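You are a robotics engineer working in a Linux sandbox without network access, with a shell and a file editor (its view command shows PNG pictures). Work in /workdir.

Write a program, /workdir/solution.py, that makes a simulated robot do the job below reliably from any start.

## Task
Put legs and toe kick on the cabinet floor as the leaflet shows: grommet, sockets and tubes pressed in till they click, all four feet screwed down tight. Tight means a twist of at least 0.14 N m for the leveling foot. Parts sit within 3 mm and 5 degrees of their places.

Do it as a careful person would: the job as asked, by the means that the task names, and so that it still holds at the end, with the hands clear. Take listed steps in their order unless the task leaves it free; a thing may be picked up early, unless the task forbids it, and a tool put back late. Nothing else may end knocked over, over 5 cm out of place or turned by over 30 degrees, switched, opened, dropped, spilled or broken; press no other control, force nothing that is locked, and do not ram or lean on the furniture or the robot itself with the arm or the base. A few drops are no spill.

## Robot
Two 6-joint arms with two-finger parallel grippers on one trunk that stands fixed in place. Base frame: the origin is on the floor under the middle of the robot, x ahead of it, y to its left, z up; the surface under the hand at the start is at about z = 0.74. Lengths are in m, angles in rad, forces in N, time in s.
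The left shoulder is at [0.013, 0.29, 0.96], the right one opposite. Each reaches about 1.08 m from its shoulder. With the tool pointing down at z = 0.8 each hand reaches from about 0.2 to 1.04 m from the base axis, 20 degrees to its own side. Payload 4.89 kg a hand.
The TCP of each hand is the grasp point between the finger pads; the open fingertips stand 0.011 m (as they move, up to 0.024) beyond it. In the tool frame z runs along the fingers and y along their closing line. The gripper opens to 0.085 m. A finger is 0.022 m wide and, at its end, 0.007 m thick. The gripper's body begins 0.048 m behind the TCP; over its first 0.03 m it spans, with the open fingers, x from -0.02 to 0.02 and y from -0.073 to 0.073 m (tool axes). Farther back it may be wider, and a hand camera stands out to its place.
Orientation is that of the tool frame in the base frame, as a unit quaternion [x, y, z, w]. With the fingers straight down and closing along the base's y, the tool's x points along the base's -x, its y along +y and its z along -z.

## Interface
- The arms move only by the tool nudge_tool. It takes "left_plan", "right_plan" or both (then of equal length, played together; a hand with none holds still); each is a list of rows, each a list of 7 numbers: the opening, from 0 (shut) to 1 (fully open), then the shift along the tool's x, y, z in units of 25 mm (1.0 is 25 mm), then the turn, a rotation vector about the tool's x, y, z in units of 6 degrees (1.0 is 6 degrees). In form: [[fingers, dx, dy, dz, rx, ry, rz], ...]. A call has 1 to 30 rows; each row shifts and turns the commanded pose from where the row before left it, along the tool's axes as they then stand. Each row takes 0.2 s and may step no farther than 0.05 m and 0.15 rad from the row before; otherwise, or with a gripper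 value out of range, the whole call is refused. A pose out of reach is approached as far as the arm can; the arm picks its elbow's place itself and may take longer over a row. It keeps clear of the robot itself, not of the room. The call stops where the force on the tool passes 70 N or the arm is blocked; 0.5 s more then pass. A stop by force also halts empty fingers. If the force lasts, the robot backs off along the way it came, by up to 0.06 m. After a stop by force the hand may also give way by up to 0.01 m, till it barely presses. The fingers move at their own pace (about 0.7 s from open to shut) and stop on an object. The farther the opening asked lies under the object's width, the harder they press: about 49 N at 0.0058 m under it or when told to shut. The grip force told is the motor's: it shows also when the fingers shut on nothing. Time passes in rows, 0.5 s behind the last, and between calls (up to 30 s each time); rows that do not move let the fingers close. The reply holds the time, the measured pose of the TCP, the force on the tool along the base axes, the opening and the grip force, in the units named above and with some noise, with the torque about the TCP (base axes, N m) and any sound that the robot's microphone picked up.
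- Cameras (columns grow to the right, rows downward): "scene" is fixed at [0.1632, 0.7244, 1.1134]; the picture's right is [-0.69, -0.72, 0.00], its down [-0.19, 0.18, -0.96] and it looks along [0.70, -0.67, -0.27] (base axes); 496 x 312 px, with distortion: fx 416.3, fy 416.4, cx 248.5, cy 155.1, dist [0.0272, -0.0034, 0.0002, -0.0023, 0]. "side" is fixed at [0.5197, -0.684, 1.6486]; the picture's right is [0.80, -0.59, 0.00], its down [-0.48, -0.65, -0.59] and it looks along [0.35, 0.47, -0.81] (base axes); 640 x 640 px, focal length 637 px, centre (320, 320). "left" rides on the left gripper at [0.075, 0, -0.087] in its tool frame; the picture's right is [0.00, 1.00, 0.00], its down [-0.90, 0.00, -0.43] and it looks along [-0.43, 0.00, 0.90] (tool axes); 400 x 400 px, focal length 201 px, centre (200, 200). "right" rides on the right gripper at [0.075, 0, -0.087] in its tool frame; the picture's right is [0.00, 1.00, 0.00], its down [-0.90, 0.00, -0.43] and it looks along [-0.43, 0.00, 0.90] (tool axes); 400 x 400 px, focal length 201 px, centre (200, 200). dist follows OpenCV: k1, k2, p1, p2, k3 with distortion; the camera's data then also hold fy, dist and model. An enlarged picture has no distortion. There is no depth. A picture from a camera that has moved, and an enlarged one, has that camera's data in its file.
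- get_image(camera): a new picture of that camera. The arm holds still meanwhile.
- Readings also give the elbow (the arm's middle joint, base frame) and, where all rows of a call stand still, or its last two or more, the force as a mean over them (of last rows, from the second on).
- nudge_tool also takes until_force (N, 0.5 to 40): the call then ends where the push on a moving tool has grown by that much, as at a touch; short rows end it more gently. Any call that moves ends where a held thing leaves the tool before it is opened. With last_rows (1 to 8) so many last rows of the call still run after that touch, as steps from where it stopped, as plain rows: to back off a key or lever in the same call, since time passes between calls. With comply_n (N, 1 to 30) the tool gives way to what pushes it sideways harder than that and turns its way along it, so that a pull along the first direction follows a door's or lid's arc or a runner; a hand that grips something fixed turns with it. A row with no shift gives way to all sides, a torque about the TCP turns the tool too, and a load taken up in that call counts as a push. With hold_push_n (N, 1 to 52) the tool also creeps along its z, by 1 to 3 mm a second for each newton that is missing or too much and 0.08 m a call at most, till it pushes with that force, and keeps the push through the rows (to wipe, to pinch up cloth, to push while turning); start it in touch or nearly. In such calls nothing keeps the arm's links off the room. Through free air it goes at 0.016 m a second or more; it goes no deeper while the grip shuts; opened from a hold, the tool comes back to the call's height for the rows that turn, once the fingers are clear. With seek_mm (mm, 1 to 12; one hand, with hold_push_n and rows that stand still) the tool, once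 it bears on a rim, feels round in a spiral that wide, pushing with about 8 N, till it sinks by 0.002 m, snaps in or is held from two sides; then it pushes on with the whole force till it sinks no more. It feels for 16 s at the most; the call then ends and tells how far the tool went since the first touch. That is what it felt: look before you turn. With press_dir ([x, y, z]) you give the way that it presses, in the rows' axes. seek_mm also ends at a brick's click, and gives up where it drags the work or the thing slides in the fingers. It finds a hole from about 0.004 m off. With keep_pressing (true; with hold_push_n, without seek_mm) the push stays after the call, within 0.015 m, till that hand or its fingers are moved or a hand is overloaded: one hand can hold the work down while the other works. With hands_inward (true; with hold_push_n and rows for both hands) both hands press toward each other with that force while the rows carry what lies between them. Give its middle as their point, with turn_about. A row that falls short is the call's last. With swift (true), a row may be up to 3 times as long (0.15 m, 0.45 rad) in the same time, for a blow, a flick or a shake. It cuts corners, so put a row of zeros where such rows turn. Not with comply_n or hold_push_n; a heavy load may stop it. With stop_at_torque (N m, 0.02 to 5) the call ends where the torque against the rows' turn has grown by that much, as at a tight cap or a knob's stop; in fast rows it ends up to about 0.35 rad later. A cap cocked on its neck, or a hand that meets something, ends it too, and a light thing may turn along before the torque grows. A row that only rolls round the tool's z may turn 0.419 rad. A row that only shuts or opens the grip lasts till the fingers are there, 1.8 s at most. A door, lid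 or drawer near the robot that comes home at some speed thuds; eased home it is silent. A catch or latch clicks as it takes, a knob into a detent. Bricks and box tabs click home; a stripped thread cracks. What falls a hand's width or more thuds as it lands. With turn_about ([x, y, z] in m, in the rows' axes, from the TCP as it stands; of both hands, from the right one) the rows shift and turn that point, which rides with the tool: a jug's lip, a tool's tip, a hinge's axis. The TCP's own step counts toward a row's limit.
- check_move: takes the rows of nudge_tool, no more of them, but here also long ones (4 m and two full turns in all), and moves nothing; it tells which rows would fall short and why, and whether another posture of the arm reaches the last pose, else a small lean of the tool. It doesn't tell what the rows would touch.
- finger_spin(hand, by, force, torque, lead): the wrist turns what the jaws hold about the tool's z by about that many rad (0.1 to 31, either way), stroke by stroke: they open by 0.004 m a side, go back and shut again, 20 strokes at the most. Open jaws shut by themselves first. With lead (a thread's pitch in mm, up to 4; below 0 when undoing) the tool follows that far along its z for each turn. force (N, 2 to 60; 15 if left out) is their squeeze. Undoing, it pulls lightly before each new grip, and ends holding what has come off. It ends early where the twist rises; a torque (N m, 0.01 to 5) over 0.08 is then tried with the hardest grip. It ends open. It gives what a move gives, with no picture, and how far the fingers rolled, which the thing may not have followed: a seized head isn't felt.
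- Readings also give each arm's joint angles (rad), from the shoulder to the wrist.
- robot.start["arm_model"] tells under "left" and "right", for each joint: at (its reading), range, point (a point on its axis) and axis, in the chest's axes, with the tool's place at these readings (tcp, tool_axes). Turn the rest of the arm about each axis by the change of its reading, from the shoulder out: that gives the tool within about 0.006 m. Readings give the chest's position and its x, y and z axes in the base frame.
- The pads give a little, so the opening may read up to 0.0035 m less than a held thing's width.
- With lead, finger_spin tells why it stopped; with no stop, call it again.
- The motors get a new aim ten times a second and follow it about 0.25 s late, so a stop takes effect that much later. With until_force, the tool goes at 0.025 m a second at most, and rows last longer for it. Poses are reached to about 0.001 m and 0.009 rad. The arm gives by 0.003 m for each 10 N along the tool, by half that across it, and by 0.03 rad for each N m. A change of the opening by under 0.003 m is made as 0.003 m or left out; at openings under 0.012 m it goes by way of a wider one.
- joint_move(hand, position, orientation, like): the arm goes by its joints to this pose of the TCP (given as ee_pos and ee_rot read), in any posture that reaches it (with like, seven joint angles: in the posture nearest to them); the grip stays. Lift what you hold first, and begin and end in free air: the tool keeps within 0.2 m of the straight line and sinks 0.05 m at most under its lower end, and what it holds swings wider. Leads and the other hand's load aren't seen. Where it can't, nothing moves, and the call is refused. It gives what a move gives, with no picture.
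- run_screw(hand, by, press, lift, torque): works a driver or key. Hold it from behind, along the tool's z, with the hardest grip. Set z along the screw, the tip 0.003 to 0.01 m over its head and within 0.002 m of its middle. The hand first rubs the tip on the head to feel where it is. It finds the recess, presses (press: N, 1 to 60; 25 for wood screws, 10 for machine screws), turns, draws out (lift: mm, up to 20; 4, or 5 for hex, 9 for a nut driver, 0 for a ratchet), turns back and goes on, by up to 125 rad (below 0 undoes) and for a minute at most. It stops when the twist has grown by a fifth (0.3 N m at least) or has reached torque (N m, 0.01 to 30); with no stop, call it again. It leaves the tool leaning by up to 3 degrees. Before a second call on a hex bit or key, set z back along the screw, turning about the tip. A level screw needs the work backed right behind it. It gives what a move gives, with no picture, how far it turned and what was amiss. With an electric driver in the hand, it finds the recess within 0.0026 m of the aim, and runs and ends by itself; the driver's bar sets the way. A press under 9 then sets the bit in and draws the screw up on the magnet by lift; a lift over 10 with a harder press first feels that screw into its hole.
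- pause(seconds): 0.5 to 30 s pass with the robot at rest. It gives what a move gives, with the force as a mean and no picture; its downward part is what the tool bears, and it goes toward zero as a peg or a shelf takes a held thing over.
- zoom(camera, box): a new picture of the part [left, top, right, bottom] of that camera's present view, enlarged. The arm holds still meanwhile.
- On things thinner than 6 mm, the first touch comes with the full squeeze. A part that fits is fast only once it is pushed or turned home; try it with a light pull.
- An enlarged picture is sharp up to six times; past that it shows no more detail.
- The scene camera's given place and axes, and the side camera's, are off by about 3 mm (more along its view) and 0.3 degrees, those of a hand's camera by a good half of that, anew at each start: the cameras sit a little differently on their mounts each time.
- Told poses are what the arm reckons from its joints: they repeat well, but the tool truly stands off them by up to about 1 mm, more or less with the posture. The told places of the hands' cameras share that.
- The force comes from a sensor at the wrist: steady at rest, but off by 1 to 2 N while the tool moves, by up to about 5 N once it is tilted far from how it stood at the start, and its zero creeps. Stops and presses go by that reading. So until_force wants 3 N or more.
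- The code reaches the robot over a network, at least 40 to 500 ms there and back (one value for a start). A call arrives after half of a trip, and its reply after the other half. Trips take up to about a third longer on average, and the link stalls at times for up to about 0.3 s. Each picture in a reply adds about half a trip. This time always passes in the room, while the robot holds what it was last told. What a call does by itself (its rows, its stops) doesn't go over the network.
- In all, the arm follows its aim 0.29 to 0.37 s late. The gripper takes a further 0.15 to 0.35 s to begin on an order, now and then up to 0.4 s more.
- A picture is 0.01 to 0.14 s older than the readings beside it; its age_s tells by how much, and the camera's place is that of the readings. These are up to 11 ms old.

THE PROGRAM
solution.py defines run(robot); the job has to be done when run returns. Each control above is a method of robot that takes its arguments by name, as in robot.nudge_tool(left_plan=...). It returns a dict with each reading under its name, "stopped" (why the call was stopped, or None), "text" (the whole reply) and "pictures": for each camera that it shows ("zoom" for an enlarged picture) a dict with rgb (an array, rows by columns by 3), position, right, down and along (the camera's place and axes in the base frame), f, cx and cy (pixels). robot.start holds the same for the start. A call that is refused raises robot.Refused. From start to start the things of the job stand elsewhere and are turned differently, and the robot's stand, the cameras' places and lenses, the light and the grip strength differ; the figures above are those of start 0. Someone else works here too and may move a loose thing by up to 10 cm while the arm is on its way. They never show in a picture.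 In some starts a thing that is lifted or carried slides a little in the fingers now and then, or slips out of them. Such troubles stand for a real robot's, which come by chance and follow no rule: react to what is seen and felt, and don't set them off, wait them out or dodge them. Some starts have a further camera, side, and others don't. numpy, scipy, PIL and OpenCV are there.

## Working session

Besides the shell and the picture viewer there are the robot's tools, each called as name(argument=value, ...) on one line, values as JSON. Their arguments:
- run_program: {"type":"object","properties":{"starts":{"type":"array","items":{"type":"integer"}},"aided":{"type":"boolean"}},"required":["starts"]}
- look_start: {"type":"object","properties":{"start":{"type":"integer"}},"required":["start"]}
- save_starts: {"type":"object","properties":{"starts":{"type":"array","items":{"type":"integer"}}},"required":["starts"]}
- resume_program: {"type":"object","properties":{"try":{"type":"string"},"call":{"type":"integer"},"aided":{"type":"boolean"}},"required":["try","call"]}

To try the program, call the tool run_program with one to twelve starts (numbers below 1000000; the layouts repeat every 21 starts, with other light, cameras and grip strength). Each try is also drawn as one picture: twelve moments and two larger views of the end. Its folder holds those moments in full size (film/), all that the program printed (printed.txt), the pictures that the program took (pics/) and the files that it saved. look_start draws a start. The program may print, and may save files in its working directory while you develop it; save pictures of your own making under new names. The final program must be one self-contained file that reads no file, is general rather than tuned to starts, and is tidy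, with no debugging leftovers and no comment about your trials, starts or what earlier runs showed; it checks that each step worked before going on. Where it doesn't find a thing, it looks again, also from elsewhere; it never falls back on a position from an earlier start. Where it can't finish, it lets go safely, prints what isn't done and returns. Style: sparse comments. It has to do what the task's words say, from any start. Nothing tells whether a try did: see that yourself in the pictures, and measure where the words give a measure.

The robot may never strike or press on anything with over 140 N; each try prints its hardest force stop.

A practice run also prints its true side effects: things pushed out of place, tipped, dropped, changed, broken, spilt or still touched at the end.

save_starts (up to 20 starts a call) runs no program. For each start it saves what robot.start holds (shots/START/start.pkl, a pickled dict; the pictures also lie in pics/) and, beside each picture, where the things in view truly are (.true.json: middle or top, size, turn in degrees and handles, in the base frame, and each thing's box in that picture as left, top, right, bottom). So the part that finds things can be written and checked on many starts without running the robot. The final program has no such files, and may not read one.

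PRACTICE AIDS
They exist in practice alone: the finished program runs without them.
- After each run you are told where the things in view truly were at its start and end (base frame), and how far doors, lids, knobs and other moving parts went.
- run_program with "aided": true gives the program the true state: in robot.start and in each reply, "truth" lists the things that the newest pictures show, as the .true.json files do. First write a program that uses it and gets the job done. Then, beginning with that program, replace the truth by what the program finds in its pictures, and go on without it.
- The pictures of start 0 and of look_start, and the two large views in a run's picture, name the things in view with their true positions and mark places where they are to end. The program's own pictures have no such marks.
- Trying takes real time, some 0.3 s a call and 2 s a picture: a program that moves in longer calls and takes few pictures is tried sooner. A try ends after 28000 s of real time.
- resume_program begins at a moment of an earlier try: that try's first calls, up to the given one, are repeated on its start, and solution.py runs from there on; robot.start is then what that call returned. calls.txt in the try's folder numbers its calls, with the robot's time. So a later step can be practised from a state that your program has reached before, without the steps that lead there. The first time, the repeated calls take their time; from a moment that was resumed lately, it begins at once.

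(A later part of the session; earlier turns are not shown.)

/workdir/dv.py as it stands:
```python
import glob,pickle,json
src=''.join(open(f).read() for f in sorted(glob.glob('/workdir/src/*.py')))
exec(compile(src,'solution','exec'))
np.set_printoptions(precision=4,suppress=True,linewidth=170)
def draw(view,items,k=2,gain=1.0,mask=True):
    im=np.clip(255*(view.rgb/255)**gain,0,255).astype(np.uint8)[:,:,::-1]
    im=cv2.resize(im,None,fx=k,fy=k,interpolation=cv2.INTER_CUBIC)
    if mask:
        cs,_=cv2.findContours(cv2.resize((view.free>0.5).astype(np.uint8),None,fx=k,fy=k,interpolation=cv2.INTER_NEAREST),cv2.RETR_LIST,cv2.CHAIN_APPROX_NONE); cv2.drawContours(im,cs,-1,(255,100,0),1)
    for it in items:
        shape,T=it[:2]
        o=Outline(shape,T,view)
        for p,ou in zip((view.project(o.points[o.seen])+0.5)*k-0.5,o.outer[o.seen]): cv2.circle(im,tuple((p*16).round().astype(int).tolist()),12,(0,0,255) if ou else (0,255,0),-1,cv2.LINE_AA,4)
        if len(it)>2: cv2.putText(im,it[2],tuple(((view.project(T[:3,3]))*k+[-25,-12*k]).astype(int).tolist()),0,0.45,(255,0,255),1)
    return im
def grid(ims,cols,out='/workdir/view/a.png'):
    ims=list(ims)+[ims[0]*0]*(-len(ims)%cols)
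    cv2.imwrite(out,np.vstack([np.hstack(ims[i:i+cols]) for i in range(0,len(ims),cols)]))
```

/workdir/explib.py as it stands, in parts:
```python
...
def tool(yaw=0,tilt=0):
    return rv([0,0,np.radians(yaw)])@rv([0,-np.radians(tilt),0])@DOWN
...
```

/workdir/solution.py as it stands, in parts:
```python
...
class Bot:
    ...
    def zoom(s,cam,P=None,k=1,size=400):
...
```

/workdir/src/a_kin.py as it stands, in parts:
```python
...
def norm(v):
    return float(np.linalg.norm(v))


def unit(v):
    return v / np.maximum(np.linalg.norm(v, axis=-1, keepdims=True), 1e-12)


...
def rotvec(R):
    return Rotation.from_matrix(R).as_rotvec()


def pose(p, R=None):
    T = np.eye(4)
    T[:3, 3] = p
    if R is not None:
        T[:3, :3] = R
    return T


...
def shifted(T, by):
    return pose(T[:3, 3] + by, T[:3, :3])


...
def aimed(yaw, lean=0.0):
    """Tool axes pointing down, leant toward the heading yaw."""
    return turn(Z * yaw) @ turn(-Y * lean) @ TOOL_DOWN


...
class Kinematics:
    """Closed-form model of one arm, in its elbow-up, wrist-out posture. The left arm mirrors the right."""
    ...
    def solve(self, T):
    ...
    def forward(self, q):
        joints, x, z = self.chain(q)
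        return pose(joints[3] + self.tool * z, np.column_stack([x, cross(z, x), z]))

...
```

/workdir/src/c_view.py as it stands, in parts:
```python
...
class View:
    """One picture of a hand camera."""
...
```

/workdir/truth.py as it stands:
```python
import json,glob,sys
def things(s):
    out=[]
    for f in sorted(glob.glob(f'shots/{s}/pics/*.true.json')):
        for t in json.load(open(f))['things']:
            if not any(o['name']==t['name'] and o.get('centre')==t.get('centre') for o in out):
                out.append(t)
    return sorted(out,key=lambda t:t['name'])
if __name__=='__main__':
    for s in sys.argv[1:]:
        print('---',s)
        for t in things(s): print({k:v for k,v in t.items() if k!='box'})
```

View /workdir/start0/pics/000_side.png

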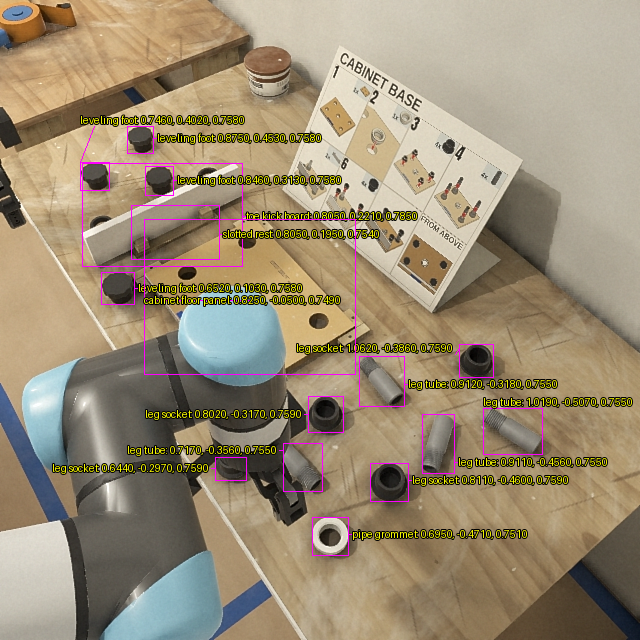

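```bash
cd /workdir; python3 truth.py 0 3; ls runs/007_start0 runs/007_start0/pics; cat runs/007_start0/printed.txt | cut -c1-260 | head -120
```

```text
--- 0
{'name': 'cabinet floor panel', 'centre': [0.825, -0.05, 0.749], 'size': [0.32, 0.239, 0.018], 'yaw': -90.0, 'tilt': 0, 'foot_top_z': [0.74, 0.758]}
{'name': 'leg socket', 'centre': [0.644, -0.297, 0.759], 'size': [0.054, 0.054, 0.039], 'yaw': -22.0, 'tilt': 0, 'foot_top_z': [0.74, 0.779]}
{'name': 'leg socket', 'centre': [1.062, -0.386, 0.759], 'size': [0.054, 0.054, 0.039], 'yaw': 106.0, 'tilt': 0, 'foot_top_z': [0.74, 0.779]}
{'name': 'leg socket', 'centre': [0.802, -0.317, 0.759], 'size': [0.054, 0.054, 0.039], 'yaw': 146.0, 'tilt': 0, 'foot_top_z': [0.74, 0.779]}
{'name': 'leg socket', 'centre': [0.811, -0.46, 0.759], 'size': [0.054, 0.054, 0.039], 'yaw': 140.0, 'tilt': 0, 'foot_top_z': [0.74, 0.779]}
{'name': 'leg tube', 'centre': [1.019, -0.507, 0.755], 'size': [0.03, 0.03, 0.088], 'yaw': 105.0, 'tilt': 90, 'foot_top_z': [0.74, 0.77]}
{'name': 'leg tube', 'centre': [0.717, -0.356, 0.755], 'size': [0.03, 0.03, 0.088], 'yaw': -83.0, 'tilt': 90, 'foot_top_z': [0.74, 0.77]}
{'name': 'leg tube', 'centre': [0.911, -0.456, 0.755], 'size': [0.03, 0.03, 0.088], 'yaw': -147.0, 'tilt': 90, 'foot_top_z': [0.74, 0.77]}
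{'name': 'leg tube', 'centre': [0.912, -0.318, 0.755], 'size': [0.03, 0.03, 0.088], 'yaw': 87.0, 'tilt': 90, 'foot_top_z': [0.74, 0.77]}
{'name': 'leveling foot', 'centre': [0.875, 0.453, 0.758], 'size': [0.054, 0.054, 0.036], 'yaw': -41.0, 'tilt': 0, 'foot_top_z': [0.74, 0.776]}
{'name': 'leveling foot', 'centre': [0.652, 0.103, 0.758], 'size': [0.054, 0.054, 0.036], 'yaw': -12.0, 'tilt': 0, 'foot_top_z': [0.74, 0.776]}
{'name': 'leveling foot', 'centre': [0.846, 0.313, 0.758], 'size': [0.054, 0.054, 0.036], 'yaw': 47.0, 'tilt': 0, 'foot_top_z': [0.74, 0.776]}
{'name': 'leveling foot', 'centre': [0.746, 0.402, 0.758], 'size': [0.054, 0.054, 0.036], 'yaw': -103.0, 'tilt': 0, 'foot_top_z': [0.74, 0.776]}
{'name': 'pipe grommet', 'centre': [0.695, -0.471, 0.751], 'size': [0.05, 0.05, 0.022], 'yaw': 176.0, 'tilt': 0, 'foot_top_z': [0.74, 0.762]}
{'name': 'slotted rest', 'centre': [0.805, 0.195, 0.754], 'size': [0.18, 0.06, 0.028], 'yaw': 0.0, 'tilt': 0, 'foot_top_z': [0.74, 0.768]}
{'name': 'toe kick board', 'centre': [0.805, 0.221, 0.785], 'size': [0.32, 0.068, 0.075], 'yaw': 0.0, 'tilt': 0, 'foot_top_z': [0.748, 0.823]}
--- 3
{'name': 'leg socket', 'centre': [0.72, -0.316, 0.759], 'size': [0.054, 0.054, 0.039], 'yaw': -121.0, 'tilt': 0, 'foot_top_z': [0.74, 0.779]}
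{'name': 'leg socket', 'centre': [0.705, -0.16, 0.759], 'size': [0.054, 0.054, 0.039], 'yaw': -99.0, 'tilt': 0, 'foot_top_z': [0.74, 0.779]}
{'name': 'leg socket', 'centre': [0.913, -0.263, 0.759], 'size': [0.054, 0.054, 0.039], 'yaw': 78.0, 'tilt': 0, 'foot_top_z': [0.74, 0.779]}
{'name': 'leg socket', 'centre': [0.819, -0.289, 0.759], 'size': [0.054, 0.054, 0.039], 'yaw': 43.0, 'tilt': 0, 'foot_top_z': [0.74, 0.779]}
{'name': 'leg tube', 'centre': [0.772, -0.451, 0.755], 'size': [0.03, 0.03, 0.088], 'yaw': -172.0, 'tilt': 90, 'foot_top_z': [0.74, 0.77]}
{'name': 'leg tube', 'centre': [0.926, -0.36, 0.755], 'size': [0.03, 0.03, 0.088], 'yaw': -80.0, 'tilt': 90, 'foot_top_z': [0.74, 0.77]}
{'name': 'leg tube', 'centre': [0.834, -0.577, 0.755], 'size': [0.03, 0.03, 0.088], 'yaw': -52.0, 'tilt': 90, 'foot_top_z': [0.74, 0.77]}
{'name': 'leg tube', 'centre': [0.848, -0.385, 0.755], 'size': [0.03, 0.03, 0.088], 'yaw': 39.0, 'tilt': 90, 'foot_top_z': [0.74, 0.77]}
{'name': 'leveling foot', 'centre': [0.736, 0.415, 0.758], 'size': [0.054, 0.054, 0.036], 'yaw': -147.0, 'tilt': 0, 'foot_top_z': [0.74, 0.776]}
{'name': 'leveling foot', 'centre': [0.778, 0.311, 0.758], 'size': [0.054, 0.054, 0.036], 'yaw': 37.0, 'tilt': 0, 'foot_top_z': [0.74, 0.776]}
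{'name': 'leveling foot', 'centre': [0.893, 0.301, 0.758], 'size': [0.054, 0.054, 0.036], 'yaw': 34.0, 'tilt': 0, 'foot_top_z': [0.74, 0.776]}
{'name': 'leveling foot', 'centre': [1.064, 0.358, 0.758], 'size': [0.054, 0.054, 0.036], 'yaw': -19.0, 'tilt': 0, 'foot_top_z': [0.74, 0.776]}
{'name': 'pipe grommet', 'centre': [0.982, -0.49, 0.751], 'size': [0.05, 0.05, 0.022], 'yaw': 33.0, 'tilt': 0, 'foot_top_z': [0.74, 0.762]}
{'name': 'slotted rest', 'centre': [0.863, 0.168, 0.754], 'size': [0.18, 0.06, 0.028], 'yaw': -5.0, 'tilt': 0, 'foot_top_z': [0.74, 0.768]}
{'name': 'toe kick board', 'centre': [0.866, 0.195, 0.785], 'size': [0.32, 0.068, 0.075], 'yaw': -5.0, 'tilt': 0, 'foot_top_z': [0.748, 0.823]}
runs/007_start0:
calls.txt
film
film.png
log.pkl
pics
printed.txt
solution.py

runs/007_start0/pics:
093_zoom.json
093_zoom.png
094_scene.json
094_scene.png
095_zoom.json
095_zoom.png
104_zoom.json
104_zoom.png
105_zoom.json
105_zoom.png
117_zoom.json
117_zoom.png
122_zoom.json
122_zoom.png
125_zoom.json
125_zoom.png
128_zoom.json
128_zoom.png
134_zoom.json
134_zoom.png
138_zoom.json
138_zoom.png
move right [ 0.7 -0.1  1. ] err mm [0.3 0.1 0.2] deg [ 0.16  0.04 -0.16] t=108.5 F=[-0.3, -0.5, -0.9] M=[0.06, -0.02, -0.01] w=0.0295 gf=49.1 stop=None {}
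move right [0.7587 0.0593 0.9003] err mm [ 0.4 -0.8 -0.4] deg [-0.23 -0.12  0.01] t=112.0 F=[1.2, -1.5, 1.5] M=[0.08, 0.3, 0.21] w=0.0293 gf=49.1 stop=None {}
move right [0.7587 0.0593 0.8463] err mm [ 0.6  0.2 -0.2] deg [-0.16 -0.05 -0.22] t=113.2 F=[2.5, -0.9, 1.2] M=[0.05, 0.41, 0.23] w=0.0293 gf=48.8 stop=None {}
  TRUE [0.769, 0.065, 0.835] -140.0 0 [0.791, 0.88]
    [0.7593 0.0597 0.8196] t=118.0 F=[1.0, -1.2, 2.9] M=[0.06, 0.3, 0.18] w=0.0293 gf=48.6 stop=stopped in row 12 (right hand): the force on the tool changed by as much as was asked; the commanded pose now lies on the row's line, as far along as the tool got {
  TRUE [0.769, 0.065, 0.809] -140.0 0 [0.765, 0.853]
[0.759  0.0598 0.8193] t=121.0 F=[-0.3, -1.7, 15.7] M=[0.05, 0.32, 0.15] w=0.0293 gf=48.6 stop=None {}
  TRUE [0.769, 0.065, 0.808] -140.0 1 [0.764, 0.853]
[0.7585 0.0596 0.8166] t=125.2 F=[-3.0, -4.1, 49.2] M=[0.29, 0.04, -0.02] w=0.0293 gf=48.7 stop=None {'heard': 'snap'}
  TRUE [0.769, 0.065, 0.807] -139.0 0 [0.763, 0.851]
[0.7586 0.0596 0.8164] t=126.3 F=[-3.2, -4.2, 49.3] M=[0.31, -0.01, -0.02] w=0.0293 gf=48.5 stop=None {}
    [0.7587 0.0597 0.8164] t=127.7 F=[-1.5, -3.0, 35.4] M=[0.29, -0.05, -0.04] w=0.0293 gf=48.8 stop=None {}
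    [0.7589 0.0598 0.8165] t=128.7 F=[-0.4, -1.8, 21.9] M=[0.22, -0.03, -0.09] w=0.0293 gf=49.0 stop=None {}
    [0.7592 0.0599 0.8164] t=129.7 F=[1.4, -1.1, 8.4] M=[0.16, 0.1, -0.04] w=0.0293 gf=48.8 stop=None {}
jaws 0.06 t=131.8 F=[2.6, -1.6, 1.9] M=[0.08, 0.45, 0.3] w=0.0595 gf=0.0 stop=None {}
[0.7592 0.0599 0.8164]
move right [0.7097 0.0311 0.9269] err mm [ 2.1  0.3 -2.3] deg [-0.2   0.97  0.78] t=133.4 F=[2.0, -1.2, 1.5] M=[0.08, 0.36, 0.2] w=0.0595 gf=0.0 stop=None {}
move right [ 0.7 -0.3  1. ] err mm [0.  0.2 0.7] deg [-0.23 -0.23 -0.11] t=136.2 F=[-0.2, -0.3, -0.5] M=[0.04, -0.01, -0.01] w=0.0595 gf=0.0 stop=None {}
  TRUE [0.769, 0.065, 0.807] -140.0 0 [0.763, 0.851]
move left [0.652 0.103 0.95 ] err mm [-0.7 -0.8  0.2] deg [ 0.23 -0.11 -0.11] t=139.6 F=[-0.1, 0.0, -0.3] M=[-0.03, 0.02, 0.0] w=0.0853 gf=0.1 stop=None {}
move left [0.652 0.103 0.856] err mm [-0.1 -0.2  0.5] deg [-0.34  0.11 -0.11] t=141.0 F=[-0.4, -0.2, 0.5] M=[0.01, -0.04, 0.01] w=0.0853 gf=0.2 stop=None {}
move left [0.652 0.103 0.786] err mm [ 0.3 -0.5 -0.5] deg [0.11 0.   0.46] t=142.4 F=[-0.7, -0.3, 0.1] M=[0.03, -0.09, -0.02] w=0.0853 gf=0.0 stop=None {}
jaws 0 t=145.1 F=[-0.2, -0.3, 0.3] M=[0.03, -0.01, -0.01] w=0.0527 gf=48.2 stop=None {}
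move left [0.652 0.103 0.976] err mm [-0.5  0.6  0.1] deg [ 0.   -0.11 -0.11] t=146.9 F=[-0.3, -0.4, -0.6] M=[0.03, -0.03, -0.02] w=0.0527 gf=49.0 stop=None {}
move left [0.6  0.12 1.02] err mm [ 0.7 -0.5  0.2] deg [ 0.   -0.23 -0.11] t=148.3 F=[0.4, -0.3, -0.6] M=[0.02, 0.08, -0.01] w=0.0527 gf=49.0 stop=None {}
move right [0.6  0.   1.03] err mm [-0.6 -0.8  1.2] deg [0.21 0.3  0.28] t=151.9 F=[1.2, -2.8, 1.7] M=[-0.02, 0.12, 0.15] w=0.0595 gf=0.1 stop=None {}
move right [0.6  0.03 0.97] err mm [-0.6  0.7 -0.4] deg [-0.11 -0.11 -0.23] t=153.9 F=[1.7, -2.4, 3.5] M=[-0.48, 0.05, 0.26] w=0.0595 gf=0.0 stop=None {}
move right [ 0.6  -0.15  1.  ] err mm [ 0.3 -0.5  0.4] deg [ 0.21 -0.06  0.25] t=156.4 F=[1.3, -2.2, 1.9] M=[-0.09, 0.13, 0.15] w=0.0595 gf=0.0 stop=None {}
move right [ 0.7 -0.3  1. ] err mm [-0.2  0.   0.2] deg [ 0.    0.   -0.11] t=160.1 F=[0.2, -0.4, -0.2] M=[0.05, 0.05, -0.01] w=0.0595 gf=0.1 stop=None {}
move left [0.7685 0.065  0.935 ] err mm [-0.3 -0.5 -0.8] deg [ 0.23  0.34 -0.11] t=161.9 F=[-0.1, -0.2, -0.2] M=[0.01, 0.0, -0.02] w=0.0527 gf=48.4 stop=None {}
move left [0.7685 0.065  0.903 ] err mm [-0.1  0.6 -0.2] deg [-0.34 -0.23 -0.11] t=162.9 F=[-0.4, 0.1, 0.1] M=[-0.01, -0.04, -0.02] w=0.0527 gf=48.6 stop=None {}
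  TRUE [0.768, 0.065, 0.875] -13.0 1 [0.857, 0.894]
    [0.7689 0.065  0.8847] t=166.5 F=[-0.1, 0.3, 0.7] M=[0.11, 0.01, 0.0] w=0.0527 gf=48.2 stop=stopped in row 8 (left hand): the force on the tool changed by as much as was asked; the commanded pose now lies on the row's line, as far along as the tool got {'s
  TRUE [0.769, 0.065, 0.857] -13.0 0 [0.839, 0.875]
```

View /workdir/view/a.png

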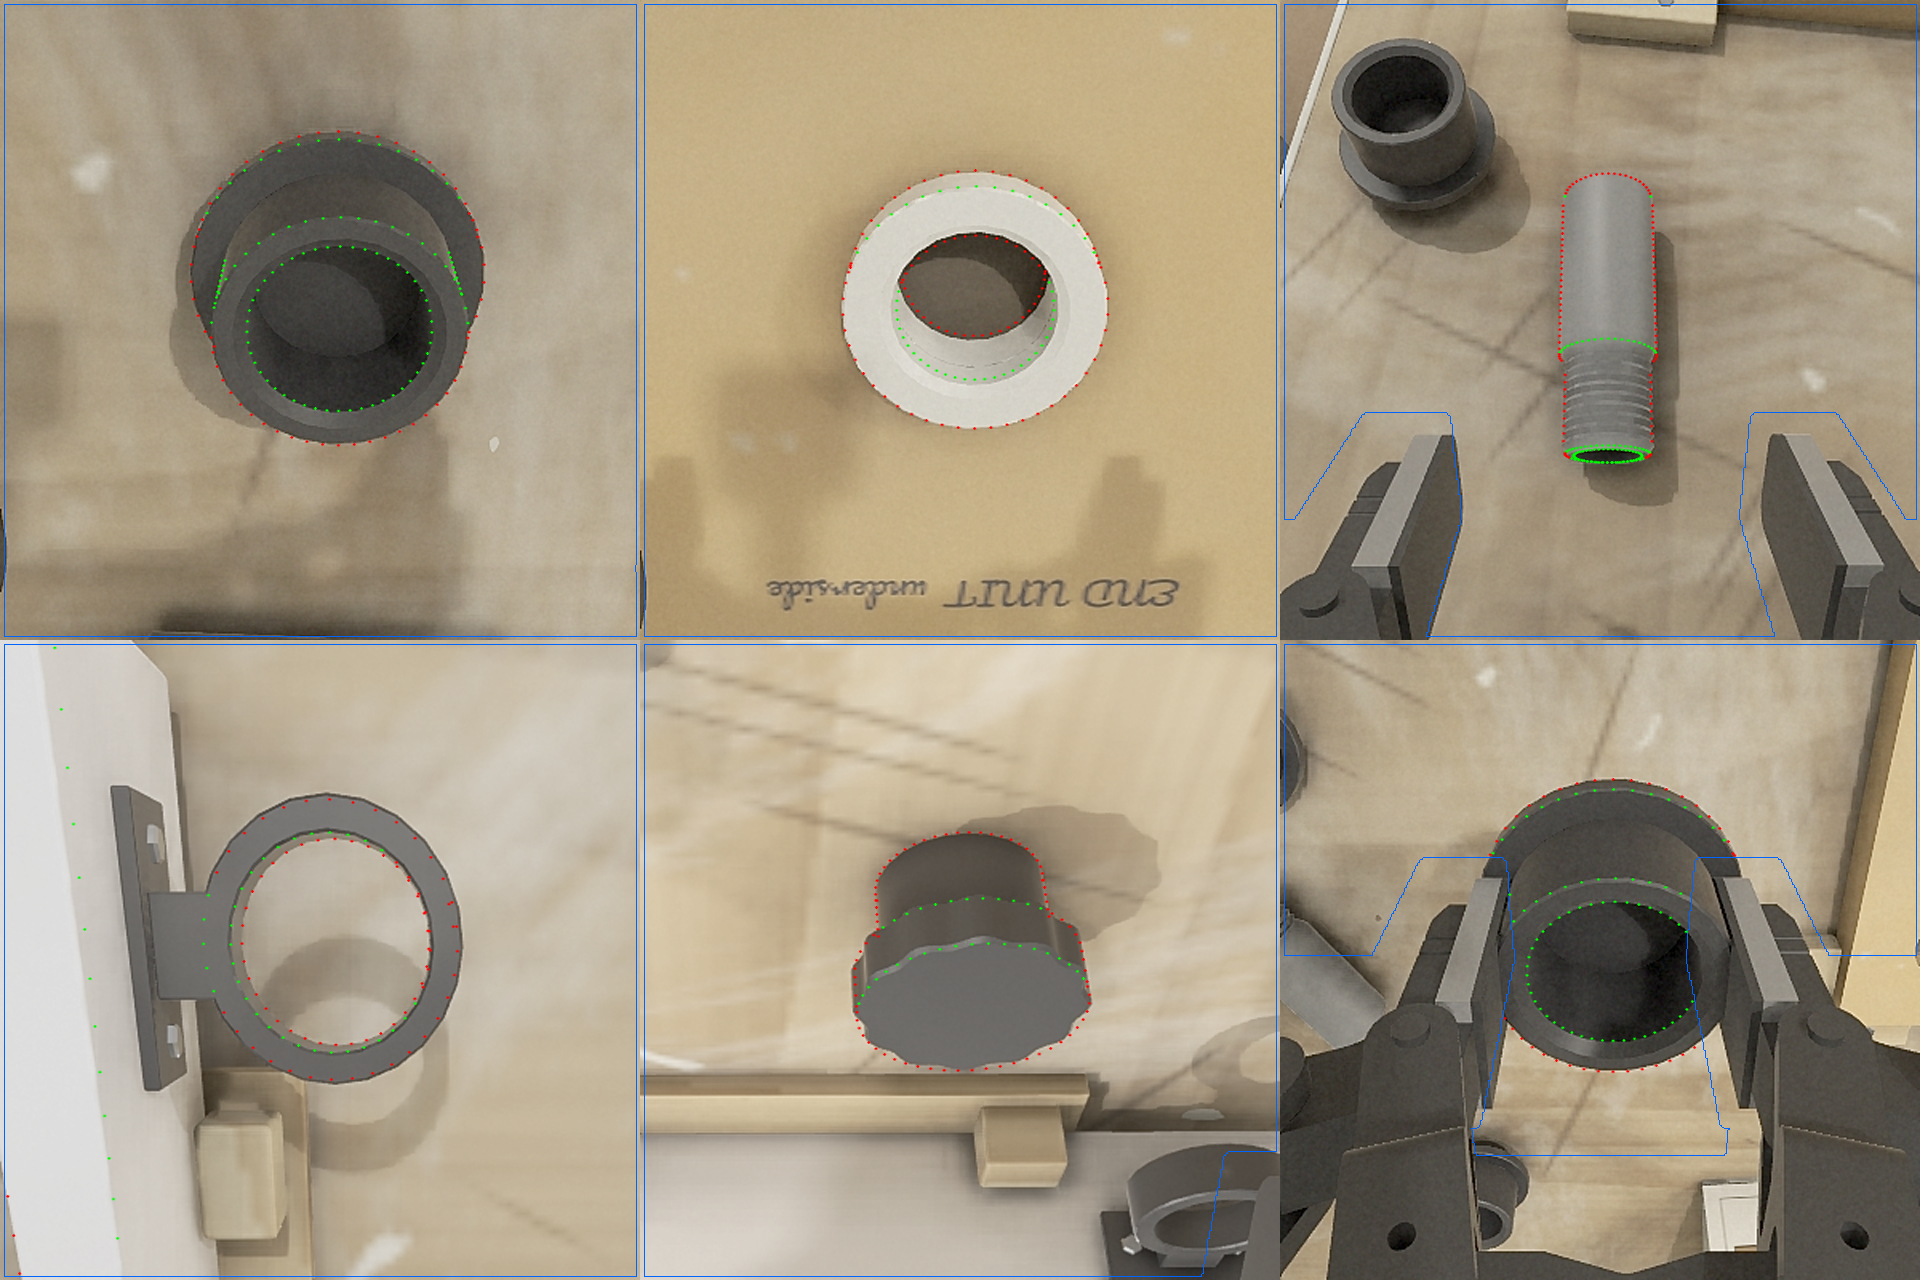

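```bash
cd /workdir; cat > chk.py <<'E'
from dv import *
for s in list(range(23))+[42,1000,1001]:
    st=pickle.load(open(f'shots/{s}/start.pkl','rb'))
    o=[]
    for h in('left','right'):
        p=st['pictures'][h]; T=pose(st[h+'_ee_pos'],Rotation.from_quat(st[h+'_ee_rot']).as_matrix())
        v=View(p,np.eye(4),0.085)
        o.append(f"{np.round((v.tool[:3,3]-T[:3,3])*1000,1)} {np.round(rotvec(v.tool[:3,:3]@T[:3,:3].T)/DEG,2)} f={p['f']:.1f} c={p['cx']},{p['cy']} {'dist' in p} {np.round(T[:3,3],2)}")
    print(s,*o,st['chest position'])
print([k for k in st.keys()]); print(st['pictures']['left'].keys())
E
python3 chk.py
```

```text
0 [-0.2 -0.7 -0.3] [ 0.01 -0.04  0.06] f=200.8 c=200.0,200.0 False [0.55 0.1  1.04] [ 0.2 -0.7  0.8] [-0.08  0.05  0.06] f=200.8 c=200.0,200.0 False [ 0.63 -0.43  0.98] [0.0, 0.0001, 0.9601]
1 [ 0.3  0.6 -0.5] [ 0.04  0.01 -0.02] f=200.8 c=200.0,200.0 False [0.67 0.22 1.02] [-0.4  1.   0.7] [ 0.03 -0.01  0.01] f=200.8 c=200.0,200.0 False [ 0.69 -0.3   1.04] [0.0, -0.0, 0.9601]
2 [ 0.5 -0.8 -0.5] [-0.03  0.05  0.01] f=200.8 c=200.0,200.0 False [0.58 0.28 1.02] [ 1.  -0.3  0.8] [-0.01  0.02 -0.01] f=200.8 c=200.0,200.0 False [ 0.61 -0.19  1.03] [0.0002, -0.0002, 0.9599]
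3 [-1.4  0.1 -0.6] [-0.   -0.01  0.04] f=200.8 c=200.0,200.0 False [0.62 0.23 0.99] [-1.3 -0.3  1. ] [-0.03  0.03 -0.07] f=200.8 c=200.0,200.0 False [ 0.57 -0.35  0.98] [0.0, -0.0001, 0.9597]
4 [-0.  -0.9 -0.4] [-0.01  0.06  0.16] f=200.8 c=200.0,200.0 False [0.57 0.23 1.02] [ 0.3 -0.9  0.9] [ 0.05 -0.    0.15] f=200.8 c=200.0,200.0 False [ 0.69 -0.34  1.04] [-0.0, -0.0001, 0.96]
5 [ 0.2  0.9 -0.4] [ 0.05  0.12 -0.09] f=200.8 c=200.0,200.0 False [0.58 0.2  0.99] [-0.1  1.2  0.7] [-0.01  0.11 -0.05] f=200.8 c=200.0,200.0 False [ 0.56 -0.31  1.04] [0.0002, -0.0001, 0.96]
6 [ 0.9  0.7 -0.2] [-0.07 -0.04 -0.03] f=200.8 c=200.0,200.0 False [0.66 0.22 1.06] [0.3 0.9 1. ] [-0.05 -0.08 -0.05] f=200.8 c=200.0,200.0 False [ 0.59 -0.33  1.05] [-0.0, 0.0001, 0.9601]
7 [ 0.8 -0.4 -0.3] [ 0.   -0.07  0.14] f=200.8 c=200.0,200.0 False [0.53 0.18 1.07] [ 1.2 -0.1  1.3] [-0.04  0.03  0.13] f=200.8 c=200.0,200.0 False [ 0.59 -0.3   1.05] [0.0002, -0.0, 0.96]
8 [ 0.4 -0.7 -0.1] [-0.09 -0.01 -0.04] f=200.8 c=200.0,200.0 False [0.6  0.26 1.02] [ 0.5 -0.3  0.8] [-0.01  0.02  0.01] f=200.8 c=200.0,200.0 False [ 0.6  -0.32  1.06] [-0.0, 0.0001, 0.9601]
9 [-0.8  0.6 -0.2] [-0.01  0.01  0.04] f=200.8 c=200.0,200.0 False [0.66 0.34 1.08] [-1.   0.1  0.6] [-0.01  0.07  0.08] f=200.8 c=200.0,200.0 False [ 0.53 -0.19  1.05] [-0.0001, -0.0, 0.96]
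10 [ 0.2  0.8 -0.6] [0.02 0.09 0.02] f=200.8 c=200.0,200.0 False [0.6  0.1  1.03] [-1.5  0.9  0.4] [ 0.03  0.09 -0.03] f=200.8 c=200.0,200.0 False [ 0.62 -0.43  1.08] [0.0, 0.0, 0.9598]
11 [ 0.9  0.2 -0.8] [-0.05 -0.03 -0.01] f=200.8 c=200.0,200.0 False [0.63 0.16 1.01] [0.5 1.  1.1] [ 0.    0.04 -0.08] f=200.8 c=200.0,200.0 False [ 0.61 -0.38  1.  ] [-0.0001, -0.0001, 0.9601]
12 [-0.2 -0.7 -0.2] [-0.07  0.05  0.03] f=200.8 c=200.0,200.0 False [0.55 0.11 1.03] [ 0.3 -0.4  0.8] [-0.02  0.08 -0.02] f=200.8 c=200.0,200.0 False [ 0.63 -0.47  1.06] [-0.0002, 0.0, 0.9599]
13 [-0.4 -1.1 -0.5] [-0.07  0.15  0.02] f=200.8 c=200.0,200.0 False [0.67 0.14 0.98] [ 0.1 -0.8  0.8] [-0.12  0.09  0.09] f=200.8 c=200.0,200.0 False [ 0.54 -0.37  1.09] [-0.0002, -0.0001, 0.9599]
14 [ 0.4  1.  -0.4] [-0.02 -0.04  0.02] f=200.8 c=200.0,200.0 False [0.61 0.24 1.04] [-0.1  1.2  1.1] [ 0.02 -0.01  0.01] f=200.8 c=200.0,200.0 False [ 0.71 -0.38  0.98] [0.0001, -0.0001, 0.9601]
15 [-1.  -0.2 -0.2] [0.05 0.09 0.04] f=200.8 c=200.0,200.0 False [0.7  0.27 1.  ] [-0.4 -0.8  0.5] [0.07 0.06 0.06] f=200.8 c=200.0,200.0 False [ 0.55 -0.23  1.05] [-0.0, -0.0001, 0.9599]
16 [-0.2  0.3 -0.3] [-0.09 -0.02 -0.02] f=200.8 c=200.0,200.0 False [0.65 0.33 1.02] [-1.   0.3  1. ] [-0.08 -0.02  0.06] f=200.8 c=200.0,200.0 False [ 0.68 -0.33  1.08] [0.0, 0.0, 0.9601]
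17 [ 0.8 -0.2 -0.3] [-0.05 -0.04  0.  ] f=200.8 c=200.0,200.0 False [0.54 0.14 1.05] [0.8 0.4 1.1] [-0.06 -0.06 -0.03] f=200.8 c=200.0,200.0 False [ 0.53 -0.37  0.98] [0.0, 0.0002, 0.9601]
18 [-0.9 -0.1 -0.5] [ 0.02 -0.01 -0.07] f=200.8 c=200.0,200.0 False [0.7  0.26 1.03] [-0.7 -0.2  1. ] [ 0.02 -0.05 -0.03] f=200.8 c=200.0,200.0 False [ 0.38 -0.62  0.99] [-0.0, -0.0, 0.9601]
19 [ 0.7 -0.2 -0.4] [-0.    0.06  0.1 ] f=200.8 c=200.0,200.0 False [0.53 0.19 1.02] [0.8 0.7 1. ] [-0.01  0.08  0.03] f=200.8 c=200.0,200.0 False [ 0.5  -0.35  1.06] [-0.0, 0.0001, 0.9599]
20 [ 0.8 -0.4 -0.9] [0.   0.03 0.  ] f=200.8 c=200.0,200.0 False [0.54 0.15 1.01] [1.  0.5 0.9] [-0.05  0.11  0.03] f=200.8 c=200.0,200.0 False [ 0.56 -0.31  1.  ] [-0.0001, -0.0001, 0.9601]
21 [-0.6  0.1 -0.1] [-0.01  0.02 -0.04] f=200.8 c=200.0,200.0 False [0.55 0.1  1.04] [-0.7 -0.7  1. ] [ 0.   -0.04 -0.08] f=200.8 c=200.0,200.0 False [ 0.6  -0.33  1.04] [-0.0002, -0.0001, 0.9601]
22 [-0.8 -0.6 -0.5] [ 0.06 -0.01 -0.03] f=200.8 c=200.0,200.0 False [0.58 0.16 1.09] [-0.4 -1.2  1.1] [ 0.04  0.02 -0.01] f=200.8 c=200.0,200.0 False [ 0.63 -0.3   1.04] [0.0001, -0.0, 0.9599]
42 [ 0.4 -0.7 -0.4] [ 0.03  0.1  -0.03] f=200.8 c=200.0,200.0 False [0.63 0.19 1.04] [ 0.9 -0.3  0.8] [ 0.    0.05 -0.02] f=200.8 c=200.0,200.0 False [ 0.61 -0.41  1.07] [0.0001, 0.0, 0.96]
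1000 [-0.9  0.2 -0.5] [-0.07  0.03 -0.08] f=200.8 c=200.0,200.0 False [0.66 0.15 1.03] [-0.9 -0.3  1.1] [-0.07 -0.03 -0.02] f=200.8 c=200.0,200.0 False [ 0.54 -0.34  1.04] [-0.0, 0.0001, 0.9601]
1001 [ 0.2  0.7 -0.2] [-0.04 -0.04  0.04] f=200.8 c=200.0,200.0 False [0.57 0.19 1.07] [-0.7  0.4  0.9] [-0.01 -0.04  0.06] f=200.8 c=200.0,200.0 False [ 0.61 -0.41  1.04] [0.0, 0.0, 0.96]
['stopped', 'text', 'time_s', 'left_ee_pos', 'left_ee_rot', 'left_contact_force', 'left_moment', 'left_gripper_width', 'left_grasp_force', 'left_joint angles', 'left_elbow', 'right_ee_pos', 'right_ee_rot', 'right_contact_force', 'right_moment', 'right_gripper_width', 'right_grasp_force', 'right_joint angles', 'right_elbow', 'chest position', 'chest axes', 'pictures', 'arm_model']
dict_keys(['position', 'right', 'down', 'along', 'f', 'cx', 'cy', 'age_s', 'rgb'])
```

```bash
cd /workdir; cat > exp5.py <<'E'

import pickle
np.set_printoptions(precision=4,suppress=True,linewidth=170)
LOG=[]
class A:
    def __init__(s,robot,side):
        s.r,s.side=robot,side; s.last=robot.start
        s.kin=Kinematics(robot.start['arm_model'][side],np.array(robot.start['chest position']))
        s.aim=s.told(); s.err=[]
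    def told(s): return pose(s.last[s.side+'_ee_pos'],Rotation.from_quat(s.last[s.side+'_ee_rot']).as_matrix())
    def follow(s,path,tag=''):
        rows=[]
        for U in path:
            T=s.aim; rows.append([1.0,*map(float,T[:3,:3].T@(U[:3,3]-T[:3,3])/0.025),*map(float,rotvec(T[:3,:3].T@U[:3,:3])/(6*DEG))]); s.aim=U
        for i in range(0,len(rows),30):
            s.last=s.r.nudge_tool(**{s.side+'_plan':rows[i:i+30]})
            if s.last['stopped']: print('STOP',s.last['stopped'])
        T=s.told(); e=np.r_[(T[:3,3]-s.aim[:3,3])*1000,rotvec(T[:3,:3]@s.aim[:3,:3].T)/DEG]; s.err.append((tag,len(rows),e.round(2)))
    def reach(s,T):
        while s.kin.solve(T) is None and norm((s.kin.base-T[:3,3])[:2])>0.4: T=shifted(T,0.02*unit((s.kin.base-T[:3,3])*[1,1,0]))
        return T
    def go(s,T):
        T=s.reach(T); qa,qb=s.kin.solve(s.aim),s.kin.solve(T)
        if qb is None: print('no ik'); return False
        path=[s.kin.forward(q) for q in np.linspace(qa,qb,200)[1:]]
        out=[];last=s.aim
        for U,V in zip(path,path[1:]):
            d,a=gap(last,V)
            if d>0.045 or a>0.14: out.append(U); last=U
        s.follow(out+[T],'go'); return True
    def look(s):
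        r=s.r.zoom(camera=s.side,box=[0,0,400,400]); s.last=r
        LOG.append(dict(cam=s.side,pic=r['pictures']['zoom'],read={k:v for k,v in r.items() if k not in('pictures','text')},truth=r.get('truth'),aim=s.aim))
        return r
def viewing(target,dist,yaw,lean):
    R=aimed(yaw*DEG,lean*DEG); eye=target-dist*(R@unit(Z-0.2*X))
    return pose(eye-R@CAMERA_MOUNT[:3,3],R)
def run(robot):
    arms=[A(robot,'left'),A(robot,'right')]; P=None
    for a,sg in zip(arms,(1,-1)):
        a.go(pose([0.68,0.42*sg,1.03],aimed(0))); a.look()
    for a,sg in zip(arms,(1,-1)):
        for p,l in (([0.9,0.42*sg,1.0],15),([0.7,0.1*sg,1.0],0)):
            a.go(pose(p,aimed(0,l*DEG))); r=a.look()
        P=np.array([t for t in r['truth'] if 'panel' in t['name']][0]['centre'])+[0,0,0.01]
        for yaw,lean,d in ((0,0,0.28),(-90*sg,0,0.28),(-170*sg,-20,0.3),(-100*sg,-25,0.3),(0,25,0.28),(80*sg,0,0.28)):
            if a.go(viewing(P,d,yaw,lean)): a.look()
        a.go(pose([0.6,0.45*sg,1.05],aimed(0)))
        for i in range(3): a.follow([a.aim],'zero')
        for i in range(3): a.follow([shifted(a.aim,X*0.0005)],'tiny')
        for i in range(3): a.follow([shifted(a.aim,Z*-0.01)],'down')
    pickle.dump(dict(log=LOG,err=[a.err for a in arms],model=robot.start['arm_model'],chest=robot.start['chest position']),open('log.pkl','wb'))
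E
cat src/*.py exp5.py > solution.py
```

```text
(no output)
```

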